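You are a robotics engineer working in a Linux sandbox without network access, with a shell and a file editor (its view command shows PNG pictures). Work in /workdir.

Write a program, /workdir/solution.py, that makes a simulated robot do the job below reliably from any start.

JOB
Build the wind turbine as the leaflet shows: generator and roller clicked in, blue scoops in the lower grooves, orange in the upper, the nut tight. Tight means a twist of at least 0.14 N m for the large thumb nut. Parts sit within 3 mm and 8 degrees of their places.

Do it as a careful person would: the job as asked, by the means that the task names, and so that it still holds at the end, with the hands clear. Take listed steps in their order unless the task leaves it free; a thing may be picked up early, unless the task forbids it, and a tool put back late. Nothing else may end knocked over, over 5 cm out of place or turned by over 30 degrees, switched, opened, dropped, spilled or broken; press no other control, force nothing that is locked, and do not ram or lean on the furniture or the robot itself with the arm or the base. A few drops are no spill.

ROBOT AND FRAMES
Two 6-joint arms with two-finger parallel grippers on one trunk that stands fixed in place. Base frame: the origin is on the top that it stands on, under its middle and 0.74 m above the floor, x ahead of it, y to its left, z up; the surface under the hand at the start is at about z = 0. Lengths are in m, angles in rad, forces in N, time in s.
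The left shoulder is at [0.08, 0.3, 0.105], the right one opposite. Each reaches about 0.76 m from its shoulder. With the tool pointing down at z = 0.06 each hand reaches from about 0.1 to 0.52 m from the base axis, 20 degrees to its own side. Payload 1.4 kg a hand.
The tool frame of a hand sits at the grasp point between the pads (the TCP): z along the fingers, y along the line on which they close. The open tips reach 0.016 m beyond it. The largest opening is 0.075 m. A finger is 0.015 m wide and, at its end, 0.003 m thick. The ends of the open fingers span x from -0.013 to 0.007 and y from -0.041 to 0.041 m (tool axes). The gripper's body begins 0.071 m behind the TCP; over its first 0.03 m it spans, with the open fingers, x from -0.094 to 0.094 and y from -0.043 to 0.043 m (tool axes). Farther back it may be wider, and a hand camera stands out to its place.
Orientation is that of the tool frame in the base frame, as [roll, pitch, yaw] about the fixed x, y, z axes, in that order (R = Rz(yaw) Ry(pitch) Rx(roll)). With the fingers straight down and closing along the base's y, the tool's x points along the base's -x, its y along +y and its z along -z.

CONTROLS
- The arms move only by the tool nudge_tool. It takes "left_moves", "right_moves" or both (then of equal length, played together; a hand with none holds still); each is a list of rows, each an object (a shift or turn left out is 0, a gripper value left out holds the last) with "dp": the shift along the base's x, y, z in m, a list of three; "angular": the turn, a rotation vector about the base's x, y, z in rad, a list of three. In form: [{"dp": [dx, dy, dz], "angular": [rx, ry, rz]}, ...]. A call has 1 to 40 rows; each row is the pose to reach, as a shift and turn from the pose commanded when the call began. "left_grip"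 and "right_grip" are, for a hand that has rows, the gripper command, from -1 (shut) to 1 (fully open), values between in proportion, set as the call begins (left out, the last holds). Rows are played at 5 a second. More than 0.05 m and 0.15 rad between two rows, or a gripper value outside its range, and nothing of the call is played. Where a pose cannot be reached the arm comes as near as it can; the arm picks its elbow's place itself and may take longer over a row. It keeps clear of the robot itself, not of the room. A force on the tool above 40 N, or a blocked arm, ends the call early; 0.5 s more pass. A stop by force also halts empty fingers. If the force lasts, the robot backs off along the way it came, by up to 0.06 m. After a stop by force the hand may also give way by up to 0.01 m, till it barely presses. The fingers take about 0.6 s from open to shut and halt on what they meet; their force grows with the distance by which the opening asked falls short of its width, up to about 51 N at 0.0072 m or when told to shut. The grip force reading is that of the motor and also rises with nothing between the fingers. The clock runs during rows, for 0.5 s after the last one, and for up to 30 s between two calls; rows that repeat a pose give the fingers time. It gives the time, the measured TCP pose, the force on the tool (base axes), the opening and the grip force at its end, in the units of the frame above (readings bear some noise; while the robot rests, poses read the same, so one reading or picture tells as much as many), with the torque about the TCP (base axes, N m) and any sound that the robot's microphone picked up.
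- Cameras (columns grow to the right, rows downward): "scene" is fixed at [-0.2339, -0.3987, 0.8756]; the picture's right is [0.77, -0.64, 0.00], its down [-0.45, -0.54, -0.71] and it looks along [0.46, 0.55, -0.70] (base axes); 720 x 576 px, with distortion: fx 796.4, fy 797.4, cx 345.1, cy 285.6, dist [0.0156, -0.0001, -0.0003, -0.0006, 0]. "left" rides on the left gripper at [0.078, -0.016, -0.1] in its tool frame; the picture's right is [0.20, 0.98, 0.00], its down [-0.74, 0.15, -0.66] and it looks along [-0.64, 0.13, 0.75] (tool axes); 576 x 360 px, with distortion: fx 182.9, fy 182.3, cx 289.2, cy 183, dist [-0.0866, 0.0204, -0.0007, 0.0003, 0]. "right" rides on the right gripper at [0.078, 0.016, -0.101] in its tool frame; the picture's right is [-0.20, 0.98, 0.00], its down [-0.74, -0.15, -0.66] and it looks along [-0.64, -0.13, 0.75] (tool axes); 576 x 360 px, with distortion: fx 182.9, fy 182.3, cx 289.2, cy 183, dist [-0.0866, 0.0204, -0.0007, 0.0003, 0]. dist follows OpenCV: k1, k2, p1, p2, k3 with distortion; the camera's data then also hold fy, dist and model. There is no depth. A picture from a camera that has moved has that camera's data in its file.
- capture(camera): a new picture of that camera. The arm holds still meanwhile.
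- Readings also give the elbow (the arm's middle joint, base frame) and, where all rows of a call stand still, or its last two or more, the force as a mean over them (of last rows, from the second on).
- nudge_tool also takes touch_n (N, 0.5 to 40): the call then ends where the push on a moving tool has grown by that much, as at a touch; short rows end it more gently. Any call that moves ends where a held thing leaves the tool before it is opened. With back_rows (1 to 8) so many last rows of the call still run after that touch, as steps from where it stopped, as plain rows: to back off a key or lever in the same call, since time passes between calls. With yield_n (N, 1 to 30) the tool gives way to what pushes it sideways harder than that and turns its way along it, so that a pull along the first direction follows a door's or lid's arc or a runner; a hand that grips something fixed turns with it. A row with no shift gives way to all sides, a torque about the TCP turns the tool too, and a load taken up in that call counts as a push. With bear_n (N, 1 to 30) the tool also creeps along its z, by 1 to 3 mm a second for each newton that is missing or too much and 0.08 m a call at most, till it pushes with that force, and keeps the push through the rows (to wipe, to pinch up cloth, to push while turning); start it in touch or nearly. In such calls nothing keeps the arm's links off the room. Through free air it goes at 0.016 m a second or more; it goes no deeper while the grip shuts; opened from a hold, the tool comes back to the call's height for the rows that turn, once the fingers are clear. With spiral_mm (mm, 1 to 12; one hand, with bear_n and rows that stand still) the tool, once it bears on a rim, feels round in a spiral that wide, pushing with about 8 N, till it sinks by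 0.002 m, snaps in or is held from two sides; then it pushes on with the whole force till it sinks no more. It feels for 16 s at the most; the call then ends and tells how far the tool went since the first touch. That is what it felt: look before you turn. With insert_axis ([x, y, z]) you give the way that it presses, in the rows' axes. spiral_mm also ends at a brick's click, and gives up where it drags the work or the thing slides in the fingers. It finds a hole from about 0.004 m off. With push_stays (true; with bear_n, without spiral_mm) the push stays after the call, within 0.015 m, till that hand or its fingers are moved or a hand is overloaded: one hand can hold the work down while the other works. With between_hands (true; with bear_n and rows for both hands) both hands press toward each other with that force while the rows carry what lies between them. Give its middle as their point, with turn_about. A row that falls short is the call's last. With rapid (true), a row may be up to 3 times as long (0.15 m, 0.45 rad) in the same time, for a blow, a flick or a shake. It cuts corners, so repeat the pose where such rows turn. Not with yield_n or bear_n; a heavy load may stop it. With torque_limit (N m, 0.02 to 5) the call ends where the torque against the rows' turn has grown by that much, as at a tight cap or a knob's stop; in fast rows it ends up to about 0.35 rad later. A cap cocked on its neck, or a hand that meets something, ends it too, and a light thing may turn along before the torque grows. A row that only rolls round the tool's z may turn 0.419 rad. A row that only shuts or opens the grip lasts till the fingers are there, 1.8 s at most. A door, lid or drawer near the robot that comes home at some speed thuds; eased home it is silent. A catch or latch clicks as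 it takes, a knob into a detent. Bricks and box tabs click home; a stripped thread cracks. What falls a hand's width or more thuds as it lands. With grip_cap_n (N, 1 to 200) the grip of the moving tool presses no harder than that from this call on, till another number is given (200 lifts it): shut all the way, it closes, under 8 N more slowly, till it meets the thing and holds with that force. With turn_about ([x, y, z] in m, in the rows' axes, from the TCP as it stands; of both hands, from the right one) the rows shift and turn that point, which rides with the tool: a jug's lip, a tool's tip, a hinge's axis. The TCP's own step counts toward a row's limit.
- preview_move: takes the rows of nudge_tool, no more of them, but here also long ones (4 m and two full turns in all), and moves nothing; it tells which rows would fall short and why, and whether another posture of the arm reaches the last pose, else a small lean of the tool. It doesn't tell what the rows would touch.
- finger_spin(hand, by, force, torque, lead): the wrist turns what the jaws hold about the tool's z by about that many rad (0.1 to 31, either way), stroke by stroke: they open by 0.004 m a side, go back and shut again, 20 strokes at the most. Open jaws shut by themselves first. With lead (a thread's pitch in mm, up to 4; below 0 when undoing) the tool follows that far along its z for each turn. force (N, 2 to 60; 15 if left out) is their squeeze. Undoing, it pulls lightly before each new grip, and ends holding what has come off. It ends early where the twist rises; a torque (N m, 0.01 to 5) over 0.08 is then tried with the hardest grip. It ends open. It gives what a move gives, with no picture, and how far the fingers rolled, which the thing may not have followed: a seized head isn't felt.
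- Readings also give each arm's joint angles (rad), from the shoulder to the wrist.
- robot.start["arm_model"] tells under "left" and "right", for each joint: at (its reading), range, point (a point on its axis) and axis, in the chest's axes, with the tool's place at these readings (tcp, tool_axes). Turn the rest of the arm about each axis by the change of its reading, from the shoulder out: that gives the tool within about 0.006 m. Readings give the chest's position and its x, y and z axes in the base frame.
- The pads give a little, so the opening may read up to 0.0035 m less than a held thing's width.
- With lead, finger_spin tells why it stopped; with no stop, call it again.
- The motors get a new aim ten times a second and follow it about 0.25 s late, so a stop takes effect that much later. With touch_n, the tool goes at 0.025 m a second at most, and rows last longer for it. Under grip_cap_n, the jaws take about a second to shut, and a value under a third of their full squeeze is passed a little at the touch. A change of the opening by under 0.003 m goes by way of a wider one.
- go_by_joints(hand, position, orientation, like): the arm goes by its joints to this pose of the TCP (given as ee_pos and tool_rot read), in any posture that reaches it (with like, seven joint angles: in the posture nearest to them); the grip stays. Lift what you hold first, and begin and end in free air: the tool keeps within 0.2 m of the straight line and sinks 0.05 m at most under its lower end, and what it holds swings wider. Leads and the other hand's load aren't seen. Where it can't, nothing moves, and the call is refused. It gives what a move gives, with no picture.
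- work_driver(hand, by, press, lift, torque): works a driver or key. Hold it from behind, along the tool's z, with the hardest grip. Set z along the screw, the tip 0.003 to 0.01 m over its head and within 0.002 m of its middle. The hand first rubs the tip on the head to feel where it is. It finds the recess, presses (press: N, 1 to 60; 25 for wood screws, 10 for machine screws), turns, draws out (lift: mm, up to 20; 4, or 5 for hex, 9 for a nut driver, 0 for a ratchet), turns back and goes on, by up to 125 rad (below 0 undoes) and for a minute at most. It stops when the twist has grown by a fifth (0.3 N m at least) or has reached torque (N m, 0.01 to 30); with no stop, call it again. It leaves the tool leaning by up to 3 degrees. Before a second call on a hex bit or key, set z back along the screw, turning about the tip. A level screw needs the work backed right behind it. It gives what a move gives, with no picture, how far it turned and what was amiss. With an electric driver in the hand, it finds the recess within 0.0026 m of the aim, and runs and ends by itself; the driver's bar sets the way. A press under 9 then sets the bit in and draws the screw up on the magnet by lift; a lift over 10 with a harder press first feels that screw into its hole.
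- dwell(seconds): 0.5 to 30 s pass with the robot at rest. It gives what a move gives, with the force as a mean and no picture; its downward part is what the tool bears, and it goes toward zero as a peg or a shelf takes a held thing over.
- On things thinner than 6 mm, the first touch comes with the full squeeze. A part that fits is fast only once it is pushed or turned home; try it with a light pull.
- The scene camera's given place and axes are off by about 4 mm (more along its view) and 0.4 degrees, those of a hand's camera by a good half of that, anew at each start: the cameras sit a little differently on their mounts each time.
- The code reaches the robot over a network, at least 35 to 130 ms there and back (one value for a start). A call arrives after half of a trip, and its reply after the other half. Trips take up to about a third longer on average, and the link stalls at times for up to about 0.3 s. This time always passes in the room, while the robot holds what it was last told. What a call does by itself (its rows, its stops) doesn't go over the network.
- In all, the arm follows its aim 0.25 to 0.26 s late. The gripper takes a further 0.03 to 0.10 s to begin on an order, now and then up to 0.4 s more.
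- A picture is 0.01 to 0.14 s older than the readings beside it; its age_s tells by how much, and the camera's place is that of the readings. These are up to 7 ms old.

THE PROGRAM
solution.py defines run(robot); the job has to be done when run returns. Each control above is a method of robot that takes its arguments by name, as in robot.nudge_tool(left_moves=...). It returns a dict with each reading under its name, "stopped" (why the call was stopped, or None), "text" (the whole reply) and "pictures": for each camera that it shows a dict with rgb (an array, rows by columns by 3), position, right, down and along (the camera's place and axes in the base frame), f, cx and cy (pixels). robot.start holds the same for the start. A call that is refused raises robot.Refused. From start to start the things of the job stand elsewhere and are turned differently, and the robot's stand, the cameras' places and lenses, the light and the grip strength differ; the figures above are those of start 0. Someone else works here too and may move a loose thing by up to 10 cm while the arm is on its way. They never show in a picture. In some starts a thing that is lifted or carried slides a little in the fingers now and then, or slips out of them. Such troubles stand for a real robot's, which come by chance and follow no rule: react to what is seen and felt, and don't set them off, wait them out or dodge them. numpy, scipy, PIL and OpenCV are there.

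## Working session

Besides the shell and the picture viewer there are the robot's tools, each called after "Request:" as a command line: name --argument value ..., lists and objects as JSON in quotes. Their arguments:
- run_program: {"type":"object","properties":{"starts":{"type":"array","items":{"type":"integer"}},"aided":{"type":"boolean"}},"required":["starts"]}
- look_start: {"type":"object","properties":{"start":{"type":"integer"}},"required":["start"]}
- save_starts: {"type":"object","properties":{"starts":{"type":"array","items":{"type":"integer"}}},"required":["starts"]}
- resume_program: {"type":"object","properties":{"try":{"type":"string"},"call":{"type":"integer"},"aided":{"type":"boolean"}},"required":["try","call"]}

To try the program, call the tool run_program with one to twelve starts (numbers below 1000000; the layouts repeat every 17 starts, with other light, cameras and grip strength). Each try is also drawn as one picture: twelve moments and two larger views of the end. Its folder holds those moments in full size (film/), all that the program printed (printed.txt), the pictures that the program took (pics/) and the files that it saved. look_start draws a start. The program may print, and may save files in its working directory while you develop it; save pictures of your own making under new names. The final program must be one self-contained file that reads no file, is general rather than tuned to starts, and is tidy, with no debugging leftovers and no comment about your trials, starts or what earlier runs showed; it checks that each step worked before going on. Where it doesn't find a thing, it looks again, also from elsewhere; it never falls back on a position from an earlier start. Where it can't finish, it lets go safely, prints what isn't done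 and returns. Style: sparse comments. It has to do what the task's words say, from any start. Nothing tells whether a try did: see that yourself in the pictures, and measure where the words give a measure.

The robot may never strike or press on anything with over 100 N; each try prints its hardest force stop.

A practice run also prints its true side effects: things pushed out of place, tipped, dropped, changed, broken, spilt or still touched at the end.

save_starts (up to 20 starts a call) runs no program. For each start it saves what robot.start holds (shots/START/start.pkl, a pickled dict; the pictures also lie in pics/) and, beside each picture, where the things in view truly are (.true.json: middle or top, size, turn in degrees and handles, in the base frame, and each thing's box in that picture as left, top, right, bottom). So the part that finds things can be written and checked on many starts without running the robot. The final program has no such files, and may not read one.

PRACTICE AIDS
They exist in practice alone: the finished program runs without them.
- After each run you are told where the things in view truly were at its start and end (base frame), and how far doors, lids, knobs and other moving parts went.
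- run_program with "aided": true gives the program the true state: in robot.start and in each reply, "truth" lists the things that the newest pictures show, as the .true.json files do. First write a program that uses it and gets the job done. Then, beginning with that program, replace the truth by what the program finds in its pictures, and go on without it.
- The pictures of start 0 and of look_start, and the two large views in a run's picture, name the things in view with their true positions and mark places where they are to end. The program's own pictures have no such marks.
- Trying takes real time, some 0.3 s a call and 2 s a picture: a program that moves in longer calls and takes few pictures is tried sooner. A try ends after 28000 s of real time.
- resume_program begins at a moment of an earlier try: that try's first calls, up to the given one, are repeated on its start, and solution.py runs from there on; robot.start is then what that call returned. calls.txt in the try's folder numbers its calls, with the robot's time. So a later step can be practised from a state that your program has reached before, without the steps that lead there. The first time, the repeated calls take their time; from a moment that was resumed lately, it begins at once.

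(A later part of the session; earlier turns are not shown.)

Request:
run_program --starts '[0]' --aided true

```text
start 0: the program ran to its end; ended at 6 s after 7 calls; force stops 0; side effects: none; picture: runs/003_start0/film.png
truly, at the start (base frame, m): ball bearing middle [0.45, -0.047, 0.004], turned 93.0 degrees; rotor plate middle [0.353, 0.29, 0.028], turned -89.0 degrees; blue scoop middle [0.123, 0.179, 0.026], turned 180.0 degrees; blue scoop middle [0.508, -0.01, 0.026], turned -128.0 degrees; blue scoop middle [0.228, 0.006, 0.026], turned -135.0 degrees; rotor plate middle [0.48, 0.13, 0.028], turned -90.0 degrees; orange scoop middle [0.305, -0.071, 0.026], turned -134.0 degrees; orange scoop middle [0.196, 0.068, 0.026], turned 14.0 degrees; orange scoop middle [0.222, 0.123, 0.026], turned -55.0 degrees; rotor disc middle [0.428, 0.466, 0.007], turned -172.0 degrees; generator middle [0.313, -0.178, 0.018], turned -62.0 degrees; drive roller middle [0.16, -0.009, 0.006], turned -71.0 degrees; large thumb nut middle [0.438, 0.007, 0.008], turned -77.0 degrees; axle keeper middle [0.395, -0.31, 0.005], turned -90.0 degrees; bumper middle [0.395, -0.255, 0.007], turned -90.0 degrees; solar battery middle [0.471, -0.268, 0.011], turned 90.0 degrees
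truly, at the end (base frame, m): ball bearing middle [0.45, -0.047, 0.004], turned 93.0 degrees; drive wheel middle [0.209, 0.466, 0.007], turned 172.0 degrees; rotor plate middle [0.353, 0.29, 0.028], turned -89.0 degrees; blue scoop middle [0.123, 0.179, 0.026], turned 180.0 degrees; blue scoop middle [0.508, -0.01, 0.026], turned -128.0 degrees; blue scoop middle [0.228, 0.006, 0.026], turned -135.0 degrees; rotor plate middle [0.48, 0.13, 0.028], turned -90.0 degrees; orange scoop middle [0.305, -0.071, 0.026], turned -134.0 degrees; orange scoop middle [0.196, 0.068, 0.026], turned 14.0 degrees; orange scoop middle [0.222, 0.123, 0.026], turned -55.0 degrees; rotor disc middle [0.428, 0.466, 0.007], turned -172.0 degrees; generator middle [0.313, -0.178, 0.018], turned -62.0 degrees; drive roller middle [0.16, -0.009, 0.006], turned -71.0 degrees; large thumb nut middle [0.438, 0.007, 0.008], turned -77.0 degrees; axle keeper middle [0.395, -0.31, 0.005], turned -90.0 degrees; bumper middle [0.395, -0.255, 0.007], turned -90.0 degrees
r_gap', 'left_grip_force', 'left_joint angles', 'left_elbow', 'right_ee_pos', 'right_tool_rot', 'right_contact_force', 'right_mean force', 'right_wrist_torque', 'right_finger_gap', 'right_grip_force', 'right_joint angles', 'right_elbow', "left joints allow a turn about the tool's z of", 'chest position', 'chest axes', 'truth', 'pictures'] []
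time: 4.4
left_ee_pos: [0.3997, 0.2968, 0.282]
left_tool_rot: [-3.121, 0.505, -3.128]
left_contact_force: [5.7, -0.8, 5.4]
left_mean force: [3.62, -0.29, 3.23]
left_wrist_torque: [0.0, 0.01, -0.04]
left_finger_gap: 0.0
left_grip_force: 39.2
left_joint angles: [0.002, 0.141, 0.0, 1.047, 1.449, 1.559, 0.014]
left_elbow: [0.117, 0.3001, 0.3661]
right_ee_pos: [0.3977, -0.2967, 0.1318]
right_tool_rot: [3.131, 0.0, 3.133]
right_contact_force: [-0.1, 0.8, 0.0]
right_mean force: [0.03, 0.3, 0.19]
right_wrist_torque: [0.02, 0.0, 0.05]
right_finger_gap: 0.075
right_grip_force: 0.0
right_joint angles: [0.003, 0.433, 0.0, 1.271, 1.438, 1.56, 0.012]
right_elbow: [0.1909, -0.3, 0.345]
left joints allow a turn about the tool's z of: [2.094, -2.094]
chest position: [-0.0001, 0.0002, 0.105]
chest axes: [[1.0, 0.0, 0.0], [0.0, 1.0, 0.0], [0.0, 0.0, 1.0]]
--- capture 0.39 ['stopped', 'text', 'taken', 'truth', 'pictures'] ['left']
taken
--- dwell 0.53 ['stopped', 'text', 'time', 'left_ee_pos', 'left_tool_rot', 'left_contact_force', 'left_mean force', 'left_wrist_torque', 'left_finger_gap', 'left_grip_force', 'left_joint angles', 'left_elbow', 'right_ee_pos', 'right_tool_rot', 'right_contact_force', 'right_mean force', 'right_wrist_torque', 'right_finger_gap', 'right_grip_force', 'right_joint angles', 'right_elbow', 'chest position', 'chest axes', 'truth', 'pictures'] []
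time: 6.2
left_ee_pos: [0.3996, 0.2968, 0.282]
left_tool_rot: [-3.121, 0.505, -3.128]
left_contact_force: [5.4, 0.1, 4.1]
left_mean force: [5.34, -0.6, 5.41]
left_wrist_torque: [0.0, 0.02, 0.0]
left_finger_gap: 0.0
left_grip_force: 39.0
left_joint angles: [0.002, 0.141, 0.0, 1.047, 1.449, 1.559, 0.014]
left_elbow: [0.117, 0.3001, 0.3661]
right_ee_pos: [0.3977, -0.2967, 0.1318]
right_tool_rot: [3.131, 0.0, 3.133]
right_contact_force: [-0.1, 0.6, 0.0]
right_mean force: [0.19, 0.33, 0.07]
right_wrist_torque: [0.04, -0.03, 0.0]
right_finger_gap: 0.075
right_grip_force: 0.1
right_joint angles: [0.003, 0.433, 0.0, 1.271, 1.438, 1.56, 0.012]
right_elbow: [0.1909, -0.3, 0.345]
chest position: [-0.0001, 0.0002, 0.105]
chest axes: [[1.0, 0.0, 0.0], [0.0, 1.0, 0.0], [0.0, 0.0, 1.0]]
```

```bash
cd /workdir && ls -R runs/003_start0; head -c 6000 runs/003_start0/printed.txt | cut -c1-700; cat runs/003_start0/calls.txt
```

```text
runs/003_start0:
calls.txt
film
film.png
log.pkl
pics
printed.txt
solution.py

runs/003_start0/film:
00_0s.png
01_0s.png
02_0s.png
03_3s.png
04_3s.png
05_3s.png
06_3s.png
07_3s.png
08_3s.png
09_6s.png
10_6s.png
11_6s.png

runs/003_start0/pics:
000_left.json
000_left.png
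000_right.json
000_right.png
000_scene.json
000_scene.png
003_left.json
003_left.png
004_scene.json
004_scene.png
006_left.json
006_left.png
/workdir/runs/003_start0 2
[{'name': 'ball bearing', 'centre': [0.45, -0.047, 0.004], 'size': [0.022, 0.022, 0.008], 'yaw': 93.0, 'tilt': 0, 'foot_top_z': [0.0, 0.008]}, {'name': 'rotor plate', 'centre': [0.353, 0.29, 0.028], 'size': [0.104, 0.104, 0.056], 'yaw': -89.0, 'tilt': 0, 'foot_top_z': [0.0, 0.056]}, {'name': 'blue scoop', 'centre': [0.123, 0.179, 0.026], 'size': [0.036, 0.018, 0.052], 'yaw': 180.0, 'tilt': 0, 'foot_top_z': [0.0, 0.052]}, {'name': 'blue scoop', 'centre': [0.508, -0.01, 0.026], 'size': [0.036, 0.018, 0.052], 'yaw': -128.0, 'tilt': 0, 'foot_top_z': [0.0, 0.052]}, {'name': 'blue scoop', 'centre': [0.228, 0.006, 0.026], 'size': [0.036, 0.018, 0.052], 'yaw': -135.0, 'tilt': 0, 'foot_top_z': [0.0, 
--- preview_move 0.13 ['stopped', 'text', 'left hand would fall short', 'truth', 'pictures'] []
left hand would fall short: row 1, 2, 3 (row 1: joint 4 at its end (1 is at the shoulder); short by 0.018 m and 0.0 rad; no clear posture reaches the last pose from here; it does with the tool turned by [0.367, -0.367, 0.0] rad about the base axes)
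--- nudge_tool 0.95 ['stopped', 'text', 'time', 'left_ee_pos', 'left_tool_rot', 'left_contact_force', 'left_wrist_torque', 'left_finger_gap', 'left_grip_force', 'left_joint angles', 'left_elbow', 'right_ee_pos', 'right_tool_rot', 'right_contact_force', 'right_wrist_torque', 'right_finger_gap', 'right_grip_force', 'right_joint angles', 'right_elbow', "left joints allow a turn about the tool's z of", 'chest position', 'chest axes', 'truth', 'pictures'] []
time: 2.7
left_ee_pos: [0.4023, 0.2953, 0.2821]
left_tool_rot: [-3.122, 0.509, -3.131]
left_contact_force: [-1.9, 0.9, -3.3]
left_wrist_torque: [-0.08, -0.08, -0.04]
left_finger_gap: 0.075
left_grip_force: 0.1
left_joint angles: [0.007, 0.147, 0.0, 1.042, 1.443, 1.56, 0.014]
left_elbow: [0.1191, 0.2999, 0.3661]
right_ee_pos: [0.3977, -0.2967, 0.1318]
right_tool_rot: [3.131, 0.0, 3.133]
right_contact_force: [0.6, -0.7, -0.2]
right_wrist_torque: [0.02, 0.01, 0.01]
right_finger_gap: 0.075
right_grip_force: 0.1
right_joint angles: [0.003, 0.433, 0.0, 1.271, 1.438, 1.56, 0.012]
right_elbow: [0.1909, -0.3, 0.345]
left joints allow a turn about the tool's z of: [2.094, -2.094]
chest position: [-0.0001, 0.0002, 0.105]
chest axes: [[1.0, 0.0, 0.0], [0.0, 1.0, 0.0], [0.0, 0.0, 1.0]]
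--- capture 0.5 ['stopped', 'text', 'taken', 'truth', 'pictures'] ['left']
taken
--- capture 0.64 ['stopped', 'text', 'taken', 'truth', 'pictures'] ['scene']
taken
--- nudge_tool 0.5 ['stopped', 'text', 'time', 'left_ee_pos', 'left_tool_rot', 'left_contact_force', 'left_mean force', 'left_wrist_torque', 'left_finger_gap', 'left_grip_force', 'left_joint angles', 'left_elbow', 'right_ee_pos', 'right_tool_rot', 'right_contact_force', 'right_mean force', 'right_wrist_torque', 'right_finger_gap', 'right_grip_force', 'right_joint angles', 'right_elbow', "left joints allow a turn about the tool's z of", 'chest position', 'chest axes', 'truth', 'pictures'] []
time: 4.4
left_ee_pos: [0.3997, 0.2968, 0.282]
left_tool_rot: [-3.121, 0.505, -3.128]
left_contact_force: [5.7, -0.8, 5.4]
left_mean force: [3.62, -0.29, 3.23]
left_wrist_torque: [0.0, 0.01, -0.04]
left_finger_gap: 0.0
left_grip_force: 39.2
left_joint angles: [0.002, 0.141, 0.0, 1.047, 1.449, 1.559, 0.014]
left_elbow: [0.117, 0.3001, 0.3661]
right_ee_pos: [0.3977, -0.2967, 0.1318]
right_tool_rot: [3.131, 0.0, 3.133]
right_contact_force: [-0.1, 0.8, 0.0]
right_mean force: [0.03, 0.3, 0.19]
right_wrist_torque: [0.02, 0.0, 0.05]
right_finger_gap: 0.075
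right_grip_force: 0.0
right_joint angles: [0.003, 0.433, 0.0, 1.271, 1.438, 1.56, 0.012]
right_elbow: [0.1909, -0.3, 0.345]
left joints allow a turn about the tool's z of: [2.094, -2.094]
chest position: [-0.0001, 0.0002, 0.105]
chest axes: [[1.0, 0.0, 0.0], [0.0, 1.0, 0.0], [0.0, 0.0, 1.0]]
--- capture 0.39 ['stopped', 'text', 'taken', 'truth', 'pictures'] ['left']
taken
--- dwell 0.53 ['stopped', 'text', 'time', 'left_ee_pos', 'left_tool_rot', 'left_contact_force', 'left_mean force', 'left_wrist_torque', 'left_finger_gap', 'left_grip_force', 'left_joint angles', 'left_elbow', 'right_ee_pos', 'right_tool_rot', 'right_contact_force', 'right_mean force', 'right_wrist_torque', 'right_finger_gap', 'right_grip_force', 'right_joint angles', 'right_elbow', 'chest position', 'chest axes', 'truth', 'pictures'] []
time: 6.2
left_ee_pos: [0.3996, 0.2968, 0.282]
left_tool_rot: [-3.121, 0.505, -3.
1 0.1 s preview_move
2 2.7 s nudge_tool
3 2.9 s capture
4 3.0 s capture
5 4.4 s nudge_tool
6 4.5 s capture
7 6.2 s dwell
```

View /workdir/runs/003_start0/film.png

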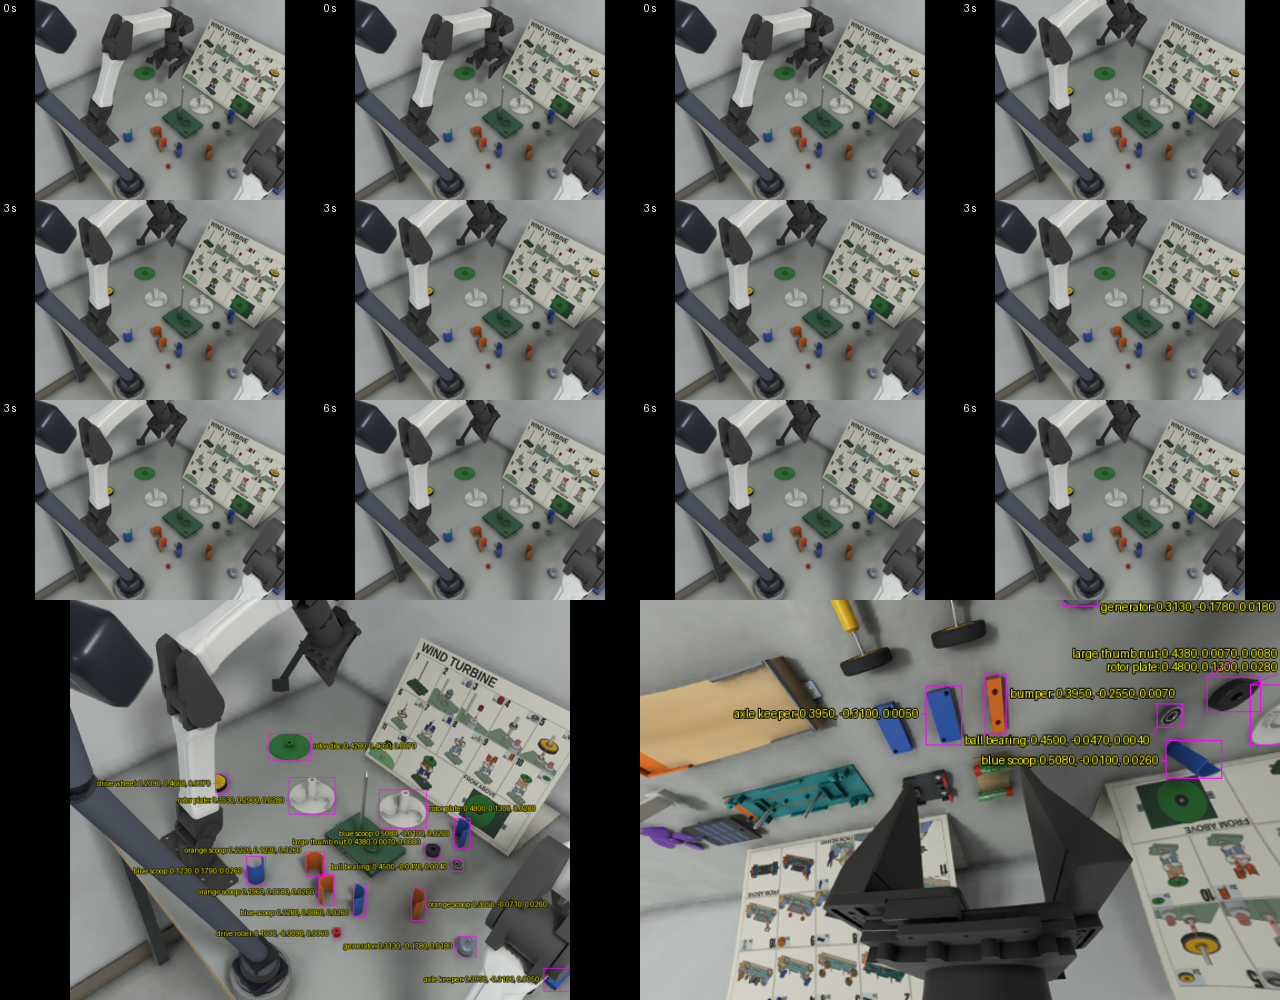

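```bash
cd /workdir && cat > tmp/k.py <<'EOF'
import pickle,numpy as np
from scipy.spatial.transform import Rotation as Rot
np.set_printoptions(precision=4,suppress=True,linewidth=200)
for hand in ['left','right']:
  acc=[]
  for i in range(17):
    d=pickle.load(open(f'shots/{i}/start.pkl','rb'))
    m=d['arm_model'][hand]
    ref=np.array([0,0,0,np.pi/2,np.pi/2,np.pi/2,0])
    P=np.array(m['point']);A=np.array(m['axis']);t=np.array(m['tcp']);T=np.array(m['tool_axes'])
    for j in range(7):
        if j==2: continue
        R=Rot.from_rotvec(A[j]/np.linalg.norm(A[j])*(ref[j]-m['at'][j])).as_matrix()
        p=P[j].copy()
        P[j+1:]=(P[j+1:]-p)@R.T+p;A[j+1:]=A[j+1:]@R.T;t=R@(t-p)+p;T=T@R.T
    acc.append(np.vstack([P,A,t,T]))
    if hand=='left': print(np.array(m['at'])-d[hand+'_joint angles'], np.array(m['tcp'])+[0,0,.105]-d[hand+'_ee_pos'])
  acc=np.array(acc)
  print(hand);print(np.hstack([acc.mean(0),acc.std(0)]))
for hand in ['left','right']:
  for i in range(6):
    d=pickle.load(open(f'shots/{i}/start.pkl','rb'))
    R=Rot.from_euler('xyz',d[hand+'_tool_rot']).as_matrix();p=d['pictures'][hand]
    print(R.T@(p['position']-d[hand+'_ee_pos']),R.T@p['right'],R.T@p['down'],R.T@p['along'],p['cx'],p['cy'],p['f'],p['fy'])
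EOF
python3 tmp/k.py
python3 -c "
import cv2,numpy as np
a=cv2.imread('runs/003_start0/pics/003_left.png');b=cv2.imread('runs/003_start0/pics/006_left.png')
cv2.imwrite('tmp/a.png',cv2.resize(np.vstack([a,b]),None,fx=2,fy=2,interpolation=cv2.INTER_CUBIC))"
```

```text
[-0.0005 -0.0001  0.      0.0001 -0.001   0.0007 -0.0012] [0.     0.     0.0001]
[-0.0005 -0.0005  0.      0.0003 -0.0003 -0.0007 -0.0002] [ 0.      0.     -0.0001]
[ 0.0001 -0.0002  0.     -0.0006 -0.0005  0.0008 -0.0003] [0.     0.     0.0001]
[ 0.0012  0.001   0.     -0.0008 -0.001   0.0002  0.0009] [-0.0001  0.      0.0001]
[ 0.0008 -0.0011  0.     -0.0007  0.001   0.0001 -0.0002] [0.0001 0.0001 0.    ]
[ 0.0001 -0.0009  0.      0.      0.0004  0.001   0.0011] [ 0.      0.0001 -0.0001]
[ 0.0014  0.0004  0.     -0.0004 -0.0004 -0.0002  0.    ] [0.     0.0001 0.    ]
[-0.0005  0.0005  0.      0.0001  0.0001  0.0002 -0.0006] [ 0.0002 -0.0001  0.    ]
[ 0.0003  0.0008  0.      0.0003 -0.0001 -0.0008 -0.0004] [ 0.      0.     -0.0001]
[-0.0006  0.0002  0.      0.0001  0.     -0.0006  0.0012] [ 0.0001  0.     -0.0002]
[ 0.0001 -0.0008  0.     -0.0007  0.0013 -0.0003  0.0007] [ 0.      0.     -0.0001]
[0.0002 0.     0.     0.0002 0.0003 0.0004 0.0002] [-0.0001 -0.0001 -0.0001]
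[ 0.0007  0.0002  0.      0.0001 -0.0003  0.0012  0.0002] [ 0.0001  0.     -0.    ]
[-0.0001 -0.0009  0.     -0.0006  0.0001  0.0009  0.0003] [-0.0001  0.      0.0001]
[ 0.0007 -0.0002  0.     -0.0004 -0.0004 -0.0005  0.001 ] [-0.0001  0.      0.0001]
[ 0.001  -0.0009  0.      0.0009 -0.0008 -0.0005  0.0011] [ 0.0003 -0.0001 -0.0002]
[ 0.0004  0.0011  0.     -0.0001  0.0008  0.0004  0.0002] [ 0.  0. -0.]
left
[[ 0.06    0.3    -0.0409  0.      0.      0.    ]
 [ 0.08    0.3    -0.      0.      0.      0.    ]
 [ 0.08    0.3    -0.      0.      0.      0.    ]
 [ 0.08    0.3     0.264   0.      0.      0.    ]
 [ 0.325   0.3     0.324   0.      0.      0.    ]
 [ 0.3645  0.3     0.25    0.      0.      0.    ]
 [ 0.325   0.3     0.2147  0.      0.      0.    ]
 [ 0.      0.     -1.      0.      0.      0.    ]
 [ 0.      1.      0.      0.0001  0.      0.    ]
 [ 0.      0.      0.      0.      0.      0.    ]
 [ 0.      1.     -0.      0.0001  0.      0.    ]
 [ 0.      1.     -0.      0.0001  0.      0.    ]
 [ 1.     -0.     -0.      0.      0.0001  0.0001]
 [ 0.     -0.      1.      0.0001  0.0001  0.    ]
 [ 0.281   0.3     0.0837  0.      0.      0.    ]
 [-1.      0.      0.      0.      0.0001  0.0001]
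 [ 0.      1.      0.      0.0001  0.      0.    ]
 [-0.      0.     -1.      0.0001  0.0001  0.    ]]
right
[[ 0.06   -0.3    -0.0409  0.      0.      0.    ]
 [ 0.08   -0.3     0.      0.      0.      0.    ]
 [ 0.08   -0.3     0.      0.      0.      0.    ]
 [ 0.08   -0.3     0.264   0.      0.      0.    ]
 [ 0.325  -0.3     0.3241  0.      0.      0.    ]
 [ 0.3645 -0.3     0.25    0.      0.      0.    ]
 [ 0.325  -0.3     0.2147  0.      0.      0.    ]
 [ 0.      0.      1.      0.      0.      0.    ]
 [ 0.      1.      0.      0.0001  0.      0.    ]
 [ 0.      0.      0.      0.      0.      0.    ]
 [ 0.      1.     -0.      0.0001  0.      0.    ]
 [ 0.      1.      0.      0.0001  0.      0.    ]
 [-1.      0.     -0.      0.      0.0001  0.0001]
 [ 0.     -0.     -1.      0.0001  0.0001  0.    ]
 [ 0.281  -0.3     0.0837  0.      0.      0.    ]
 [-1.     -0.     -0.      0.      0.0001  0.0001]
 [-0.      1.     -0.      0.0001  0.      0.0001]
 [ 0.     -0.     -1.      0.0001  0.0001  0.    ]]
[ 0.0787 -0.016  -0.1006] [ 0.2032  0.9792 -0.0009] [-0.7381  0.1525 -0.6572] [-0.6434  0.1342  0.7537] 289.2 183.0 182.9 182.3
[ 0.0784 -0.0166 -0.1003] [0.2017 0.9795 0.0011] [-0.7379  0.1529 -0.6574] [-0.644   0.1317  0.7536] 289.2 183.0 182.9 182.3
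[ 0.0779 -0.0158 -0.1005] [ 0.2043  0.9789 -0.001 ] [-0.7378  0.1533 -0.6575] [-0.6434  0.1351  0.7535] 289.2 183.0 182.9 182.3
[ 0.0782 -0.0167 -0.1005] [ 0.2038  0.9791 -0.0006] [-0.7389  0.1533 -0.6562] [-0.6422  0.1341  0.7547] 289.2 183.0 182.9 182.3
[ 0.0777 -0.0157 -0.1005] [0.2018 0.9794 0.0011] [-0.7383  0.1529 -0.6569] [-0.6435  0.1317  0.754 ] 289.2 183.0 182.9 182.3
[ 0.0787 -0.0165 -0.1002] [ 0.2006  0.9797 -0.0013] [-0.7391  0.1505 -0.6566] [-0.6431  0.1326  0.7543] 289.2 183.0 182.9 182.3
[ 0.0779  0.0166 -0.1008] [-0.2029  0.9792  0.0002] [-0.738  -0.1528 -0.6573] [-0.6436 -0.1335  0.7536] 289.2 183.0 182.9 182.3
[ 0.0785  0.0167 -0.1011] [-0.2044  0.9789 -0.0007] [-0.7377 -0.1546 -0.6571] [-0.6434 -0.1338  0.7538] 289.2 183.0 182.9 182.3
[ 0.0777  0.0159 -0.1013] [-0.201   0.9795 -0.0009] [-0.7386 -0.1522 -0.6568] [-0.6436 -0.1314  0.7541] 289.2 183.0 182.9 182.3
[ 0.0787  0.0161 -0.1009] [-0.2014  0.9795 -0.0011] [-0.7391 -0.1528 -0.6561] [-0.6427 -0.1314  0.7548] 289.2 183.0 182.9 182.3
[ 0.078   0.0154 -0.1012] [-0.2037  0.979  -0.0001] [-0.7382 -0.1536 -0.6569] [-0.643  -0.1338  0.754 ] 289.2 183.0 182.9 182.3
[ 0.0782  0.0169 -0.1012] [-0.2052  0.9788  0.0005] [-0.7395 -0.1546 -0.6552] [-0.6412 -0.1348  0.7554] 289.2 183.0 182.9 182.3
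```

View /workdir/tmp/a.png

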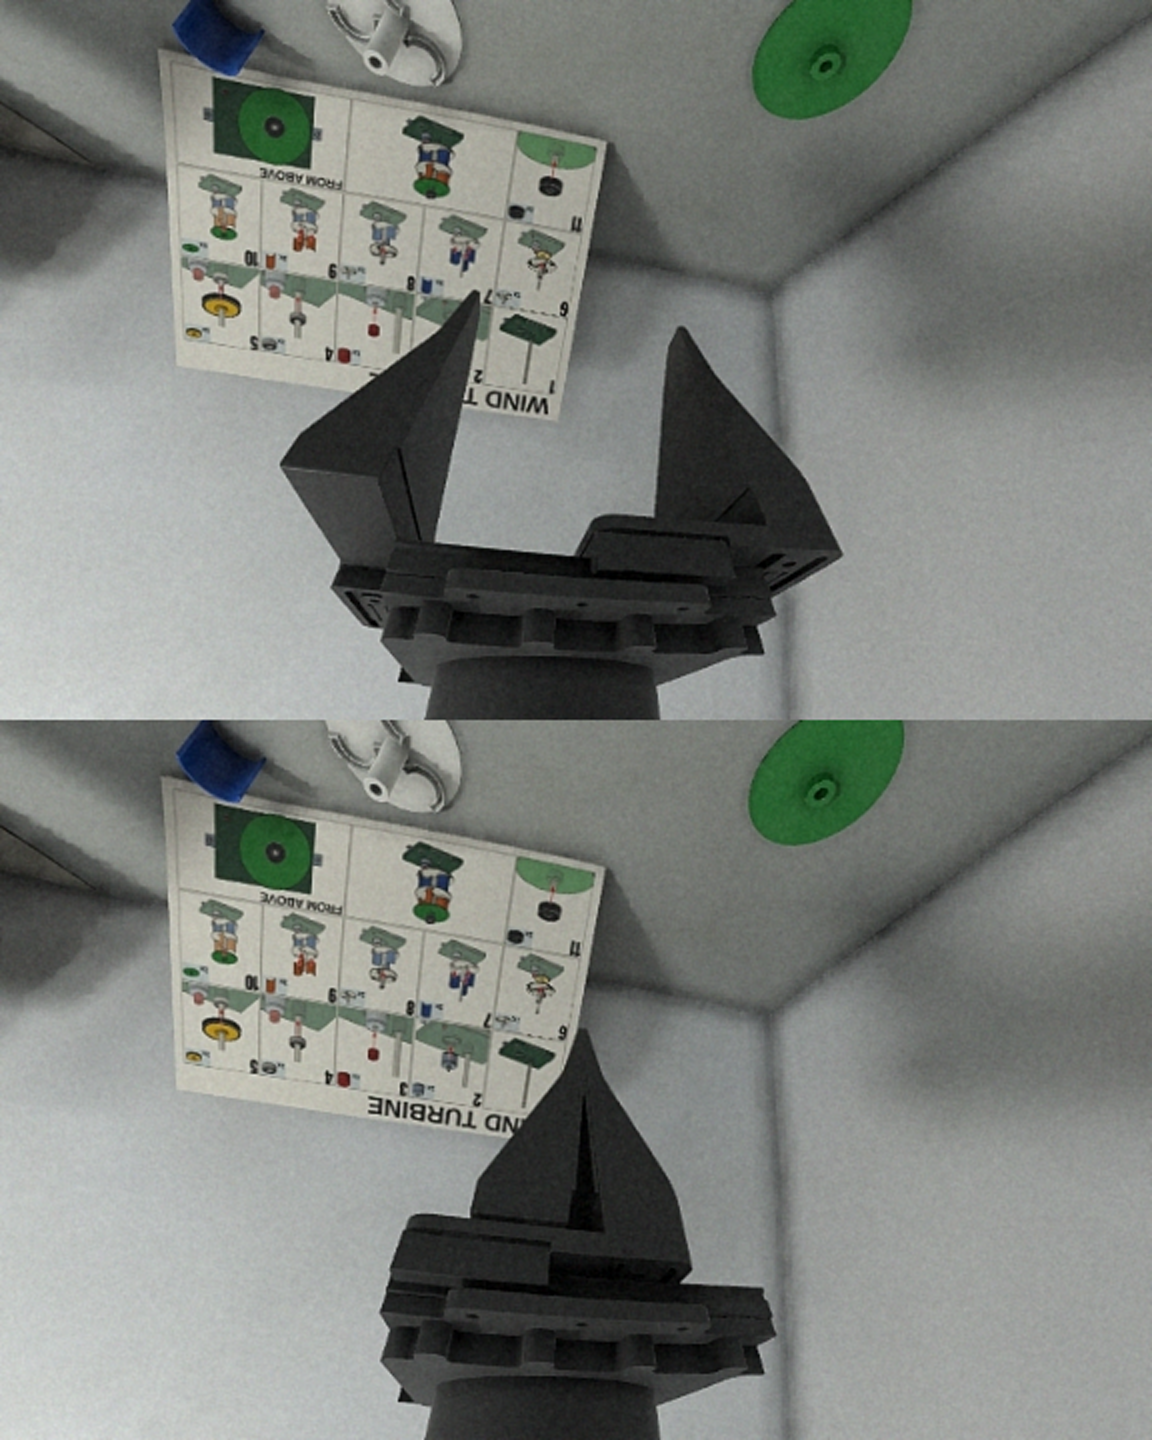

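```bash
cd /workdir && python3 -c "
import pickle,cv2,numpy as np
ims=[]
for i in range(17):
    d=pickle.load(open(f'shots/{i}/start.pkl','rb'))
    o=[]
    for h in ['left','right','scene']:
        g=d['pictures'][h]['rgb'].astype(np.float32)
        n=np.median(np.abs(g-cv2.GaussianBlur(g,(0,0),2)),axis=(0,1))*1.48
        o.append((h,n.round(1),np.median(g,axis=(0,1))))
    print(i,*o)
    ims.append(d['pictures']['left']['rgb'][:200,:,::-1])
cv2.imwrite('tmp/a.png',np.vstack([np.hstack(ims[3*k+1:3*k+4]) for k in range(5)]))
"
```

```text
0 ('left', array([3.5, 3.5, 3.5], dtype=float32), array([117., 121., 115.], dtype=float32)) ('right', array([2.2, 2.1, 2.1], dtype=float32), array([135., 135., 127.], dtype=float32)) ('scene', array([1.5, 1.5, 1.5], dtype=float32), array([129., 130., 126.], dtype=float32))
1 ('left', array([2.7, 2.7, 2.7], dtype=float32), array([131., 130., 124.], dtype=float32)) ('right', array([3.4, 3.4, 3.4], dtype=float32), array([129., 130., 126.], dtype=float32)) ('scene', array([1.4, 1.4, 1.4], dtype=float32), array([134., 138., 137.], dtype=float32))
2 ('left', array([1.9, 2. , 1.9], dtype=float32), array([121., 120., 117.], dtype=float32)) ('right', array([1.6, 1.6, 1.6], dtype=float32), array([114., 118., 114.], dtype=float32)) ('scene', array([1.9, 1.9, 1.9], dtype=float32), array([111., 115., 113.], dtype=float32))
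3 ('left', array([1.5, 1.5, 1.4], dtype=float32), array([142., 147., 143.], dtype=float32)) ('right', array([3.5, 3.5, 3.5], dtype=float32), array([121., 126., 125.], dtype=float32)) ('scene', array([1.7, 1.7, 1.6], dtype=float32), array([155., 157., 153.], dtype=float32))
4 ('left', array([1.2, 1.2, 1.2], dtype=float32), array([124., 125., 116.], dtype=float32)) ('right', array([3.8, 3.7, 3.7], dtype=float32), array([121., 123., 113.], dtype=float32)) ('scene', array([2.6, 2.6, 2.6], dtype=float32), array([122., 120., 109.], dtype=float32))
5 ('left', array([2.7, 2.7, 2.7], dtype=float32), array([112., 112., 115.], dtype=float32)) ('right', array([3.7, 3.7, 3.7], dtype=float32), array([127., 131., 128.], dtype=float32)) ('scene', array([1.4, 1.4, 1.4], dtype=float32), array([131., 133., 126.], dtype=float32))
6 ('left', array([2., 2., 2.], dtype=float32), array([119., 128., 131.], dtype=float32)) ('right', array([2.7, 2.7, 2.8], dtype=float32), array([137., 143., 149.], dtype=float32)) ('scene', array([1.5, 1.5, 1.5], dtype=float32), array([140., 155., 166.], dtype=float32))
7 ('left', array([1.8, 1.8, 1.8], dtype=float32), array([112., 119., 118.], dtype=float32)) ('right', array([1.9, 1.8, 1.8], dtype=float32), array([77., 79., 76.], dtype=float32)) ('scene', array([3.3, 3.2, 3.2], dtype=float32), array([131., 120., 109.], dtype=float32))
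8 ('left', array([1.9, 1.9, 1.9], dtype=float32), array([102., 109., 112.], dtype=float32)) ('right', array([1.5, 1.5, 1.5], dtype=float32), array([109., 113., 114.], dtype=float32)) ('scene', array([1.7, 1.7, 1.7], dtype=float32), array([109., 114., 119.], dtype=float32))
9 ('left', array([2.8, 2.8, 2.8], dtype=float32), array([141., 141., 136.], dtype=float32)) ('right', array([3.7, 3.6, 3.6], dtype=float32), array([150., 149., 143.], dtype=float32)) ('scene', array([1.6, 1.6, 1.6], dtype=float32), array([157., 163., 166.], dtype=float32))
10 ('left', array([2.2, 2.2, 2.2], dtype=float32), array([137., 140., 137.], dtype=float32)) ('right', array([1.9, 1.8, 1.8], dtype=float32), array([143., 143., 139.], dtype=float32)) ('scene', array([3.3, 3.3, 3.3], dtype=float32), array([152., 151., 146.], dtype=float32))
11 ('left', array([2.2, 2.2, 2.2], dtype=float32), array([120., 121., 115.], dtype=float32)) ('right', array([3.1, 3. , 3. ], dtype=float32), array([116., 113., 108.], dtype=float32)) ('scene', array([2.1, 2.1, 2.1], dtype=float32), array([134., 133., 126.], dtype=float32))
12 ('left', array([3.1, 3.1, 3.1], dtype=float32), array([134., 140., 137.], dtype=float32)) ('right', array([2.9, 2.9, 2.9], dtype=float32), array([106., 111., 110.], dtype=float32)) ('scene', array([1.7, 1.7, 1.7], dtype=float32), array([146., 149., 145.], dtype=float32))
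13 ('left', array([3.4, 3.4, 3.3], dtype=float32), array([147., 149., 138.], dtype=float32)) ('right', array([2.5, 2.5, 2.4], dtype=float32), array([145., 141., 130.], dtype=float32)) ('scene', array([3.2, 3.2, 3.1], dtype=float32), array([146., 149., 143.], dtype=float32))
14 ('left', array([2.1, 2.1, 2.1], dtype=float32), array([116., 122., 120.], dtype=float32)) ('right', array([2.7, 2.6, 2.6], dtype=float32), array([116., 118., 113.], dtype=float32)) ('scene', array([2.9, 2.9, 2.9], dtype=float32), array([120., 125., 126.], dtype=float32))
15 ('left', array([2.8, 2.8, 2.8], dtype=float32), array([123., 121., 115.], dtype=float32)) ('right', array([2.2, 2.2, 2.2], dtype=float32), array([108., 108., 102.], dtype=float32)) ('scene', array([2.9, 2.9, 2.9], dtype=float32), array([107., 108., 104.], dtype=float32))
16 ('left', array([1., 1., 1.], dtype=float32), array([138., 142., 143.], dtype=float32)) ('right', array([2.3, 2.2, 2.2], dtype=float32), array([157., 149., 145.], dtype=float32)) ('scene', array([2.2, 2.2, 2.2], dtype=float32), array([147., 155., 159.], dtype=float32))
```

View /workdir/tmp/a.png

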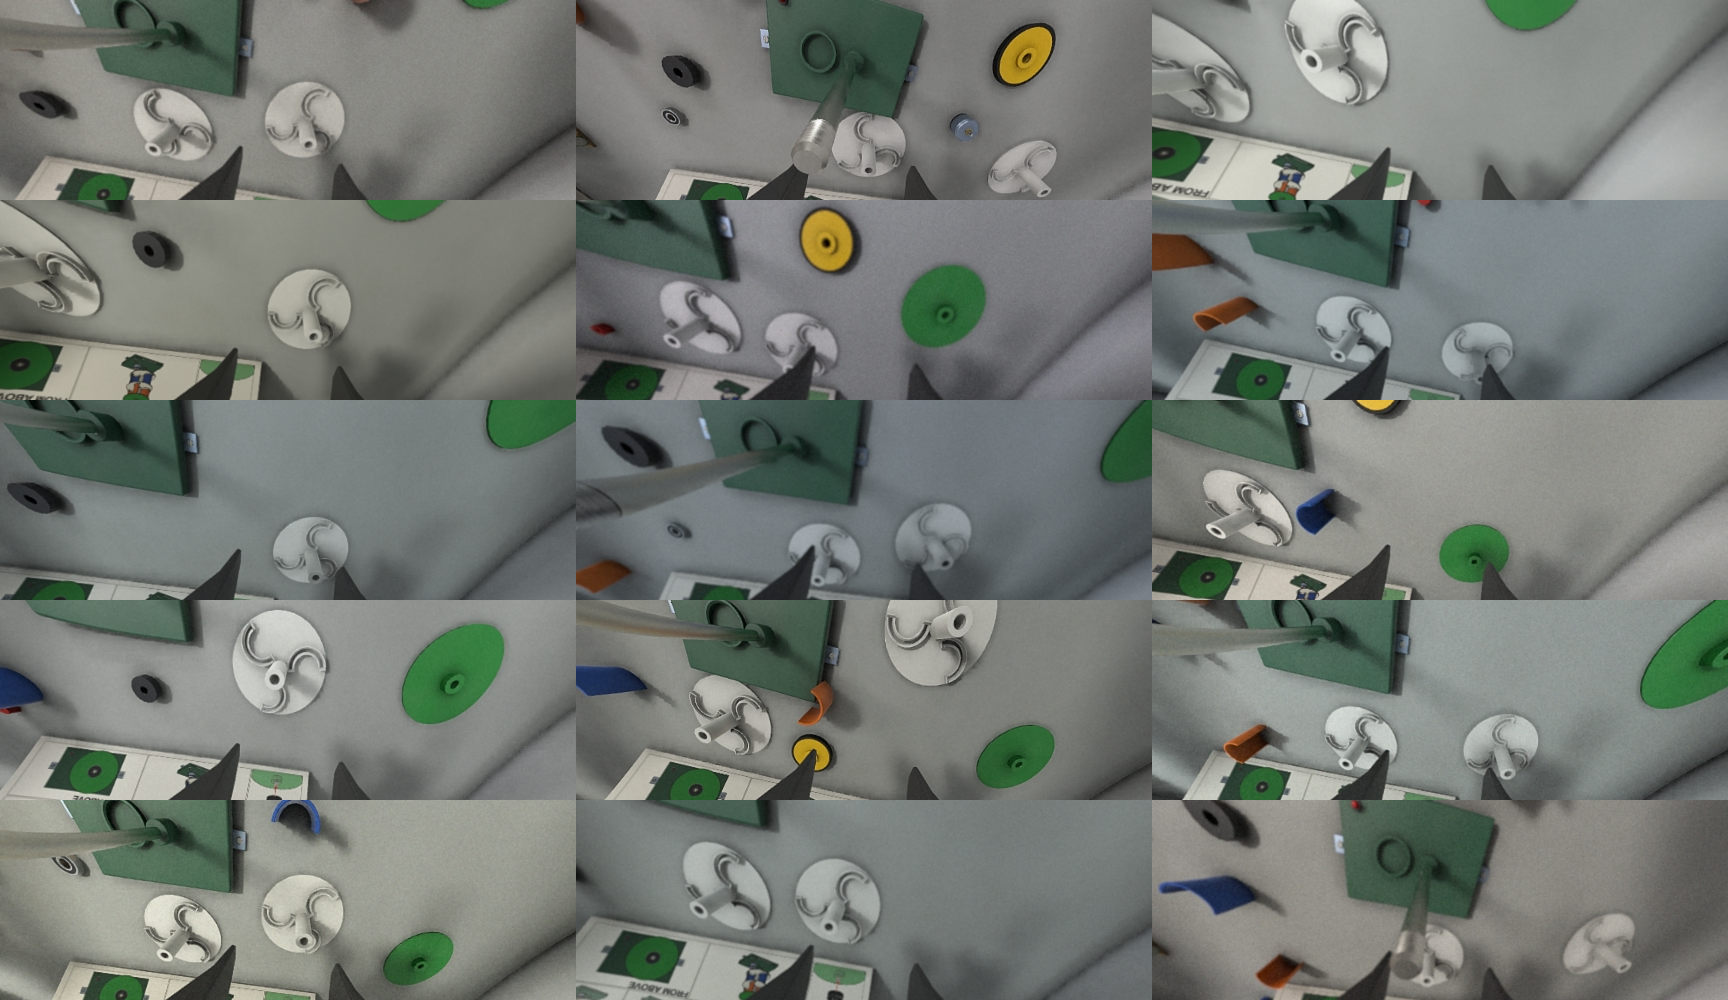

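Request:
save_starts --starts '[17,18,19,20,21,22,23,24,25,26,27,28,29,30,31,32,33,50,67,84]'

```text
shots/17: start.pkl, pics/000_scene.true.json, pics/000_right.true.json, pics/000_left.true.json
shots/18: start.pkl, pics/000_scene.true.json, pics/000_right.true.json, pics/000_left.true.json
shots/19: start.pkl, pics/000_scene.true.json, pics/000_right.true.json, pics/000_left.true.json
shots/20: start.pkl, pics/000_scene.true.json, pics/000_right.true.json, pics/000_left.true.json
shots/21: start.pkl, pics/000_scene.true.json, pics/000_right.true.json, pics/000_left.true.json
shots/22: start.pkl, pics/000_scene.true.json, pics/000_right.true.json, pics/000_left.true.json
shots/23: start.pkl, pics/000_scene.true.json, pics/000_right.true.json, pics/000_left.true.json
shots/24: start.pkl, pics/000_scene.true.json, pics/000_right.true.json, pics/000_left.true.json
shots/25: start.pkl, pics/000_scene.true.json, pics/000_right.true.json, pics/000_left.true.json
shots/26: start.pkl, pics/000_scene.true.json, pics/000_right.true.json, pics/000_left.true.json
shots/27: start.pkl, pics/000_scene.true.json, pics/000_right.true.json, pics/000_left.true.json
shots/28: start.pkl, pics/000_scene.true.json, pics/000_right.true.json, pics/000_left.true.json
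shots/29: start.pkl, pics/000_scene.true.json, pics/000_right.true.json, pics/000_left.true.json
shots/30: start.pkl, pics/000_scene.true.json, pics/000_right.true.json, pics/000_left.true.json
shots/31: start.pkl, pics/000_scene.true.json, pics/000_right.true.json, pics/000_left.true.json
shots/32: start.pkl, pics/000_scene.true.json, pics/000_right.true.json, pics/000_left.true.json
shots/33: start.pkl, pics/000_scene.true.json, pics/000_right.true.json, pics/000_left.true.json
shots/50: start.pkl, pics/000_scene.true.json, pics/000_right.true.json, pics/000_left.true.json
shots/67: start.pkl, pics/000_scene.true.json, pics/000_right.true.json, pics/000_left.true.json
shots/84: start.pkl, pics/000_scene.true.json, pics/000_right.true.json, pics/000_left.true.json
```

```bash
cd /workdir && python3 -c "
import pickle,json,numpy as np,cv2
np.set_printoptions(precision=3,suppress=True)
ims=[]
for i in list(range(17,34))+[50,67,84]:
    d=pickle.load(open(f'shots/{i}/start.pkl','rb'))
    s=d['pictures']['scene']
    t=json.load(open(f'shots/{i}/pics/000_scene.true.json'))['things'][0]
    print(i,s['position'],s['along'],s['f'],s['rgb'].shape,s['model'],'| hand',d['pictures']['left']['f'],d['left_ee_pos'],t['name'],t['centre'])
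    ims.append(cv2.resize(s['rgb'][:,:,::-1],(360,288),interpolation=cv2.INTER_AREA))
cv2.imwrite('tmp/a.png',np.vstack([np.hstack(ims[5*k:5*k+5]) for k in range(4)]))
"

```

```text
17 [-0.181 -0.528  0.789] [ 0.446  0.66  -0.605] 669.1 (576, 720, 3) radial | hand 182.9 [0.3997, 0.2962, 0.133] ball bearing [0.45, -0.047, 0.004]
18 [-0.235 -0.382  0.838] [ 0.508  0.506 -0.697] 710.4 (576, 720, 3) radial | hand 182.9 [0.3993, 0.2965, 0.1291] ball bearing [0.272, 0.067, 0.004]
19 [-0.207 -0.463  0.774] [ 0.449  0.666 -0.596] 763.2 (576, 720, 3) radial | hand 182.9 [0.399, 0.2965, 0.1305] ball bearing [0.453, 0.048, 0.004]
20 [-0.079 -0.058  1.144] [ 0.348  0.051 -0.936] 796.4 (576, 720, 3) radial | hand 182.9 [0.3997, 0.2964, 0.1304] ball bearing [0.404, -0.166, 0.004]
21 [-0.254 -0.441  0.798] [ 0.526  0.489 -0.696] 674.0 (576, 720, 3) radial | hand 182.9 [0.3994, 0.2963, 0.1312] ball bearing [0.192, -0.059, 0.004]
22 [-0.114 -0.286  0.951] [ 0.392  0.38  -0.838] 796.4 (576, 720, 3) radial | hand 182.9 [0.3995, 0.2962, 0.1303] ball bearing [0.409, -0.06, 0.004]
23 [-0.141 -0.382  0.911] [ 0.378  0.518 -0.767] 733.7 (576, 720, 3) radial | hand 182.9 [0.3991, 0.297, 0.131] ball bearing [0.366, -0.088, 0.004]
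24 [-0.263 -0.416  0.785] [ 0.53   0.523 -0.668] 667.6 (576, 720, 3) radial | hand 182.9 [0.3994, 0.2964, 0.122] ball bearing [0.21, -0.041, 0.004]
25 [-0.296 -0.437  0.731] [ 0.603  0.559 -0.57 ] 734.6 (576, 720, 3) radial | hand 182.9 [0.3989, 0.2965, 0.1306] ball bearing [0.466, 0.047, 0.004]
26 [-0.371 -0.472  0.751] [ 0.648  0.449 -0.615] 665.4 (576, 720, 3) radial | hand 182.9 [0.3993, 0.2965, 0.1303] ball bearing [0.045, -0.144, 0.004]
27 [-0.165 -0.379  0.972] [ 0.324  0.5   -0.803] 796.4 (576, 720, 3) radial | hand 182.9 [0.3993, 0.2962, 0.1343] ball bearing [0.043, 0.074, 0.004]
28 [-0.2   -0.454  0.824] [ 0.5    0.537 -0.68 ] 699.1 (576, 720, 3) radial | hand 182.9 [0.3992, 0.2965, 0.1205] ball bearing [0.168, -0.128, 0.004]
29 [-0.126 -0.41   0.896] [ 0.41   0.523 -0.747] 749.5 (576, 720, 3) radial | hand 182.9 [0.3991, 0.2966, 0.1301] ball bearing [0.157, 0.087, 0.004]
30 [-0.097 -0.396  0.97 ] [ 0.361  0.452 -0.816] 696.0 (576, 720, 3) radial | hand 182.9 [0.3996, 0.2961, 0.1302] ball bearing [0.393, 0.048, 0.004]
31 [-0.074 -0.389  0.958] [ 0.316  0.479 -0.819] 739.4 (576, 720, 3) radial | hand 182.9 [0.3992, 0.2965, 0.1311] ball bearing [0.418, -0.199, 0.004]
32 [0.105 0.159 1.134] [ 0.249 -0.014 -0.969] 692.7 (576, 720, 3) radial | hand 182.9 [0.3993, 0.2967, 0.1256] ball bearing [0.3, 0.137, 0.004]
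33 [-0.048 -0.607  0.761] [ 0.33   0.755 -0.567] 667.0 (576, 720, 3) radial | hand 182.9 [0.1597, 0.5361, 0.1302] ball bearing [0.208, 0.478, 0.004]
50 [-0.126 -0.575  0.762] [ 0.412  0.724 -0.553] 694.8 (576, 720, 3) radial | hand 182.9 [0.1588, 0.5396, 0.1305] ball bearing [0.208, 0.478, 0.004]
67 [-0.281 -0.425  0.832] [ 0.495  0.66  -0.564] 796.4 (576, 720, 3) radial | hand 182.9 [0.3522, 0.5153, 0.1892] ball bearing [0.208, 0.478, 0.004]
84 [-0.061 -0.585  0.787] [ 0.341  0.733 -0.589] 664.5 (576, 720, 3) radial | hand 182.9 [0.1588, 0.5393, 0.1294] ball bearing [0.208, 0.478, 0.004]
```

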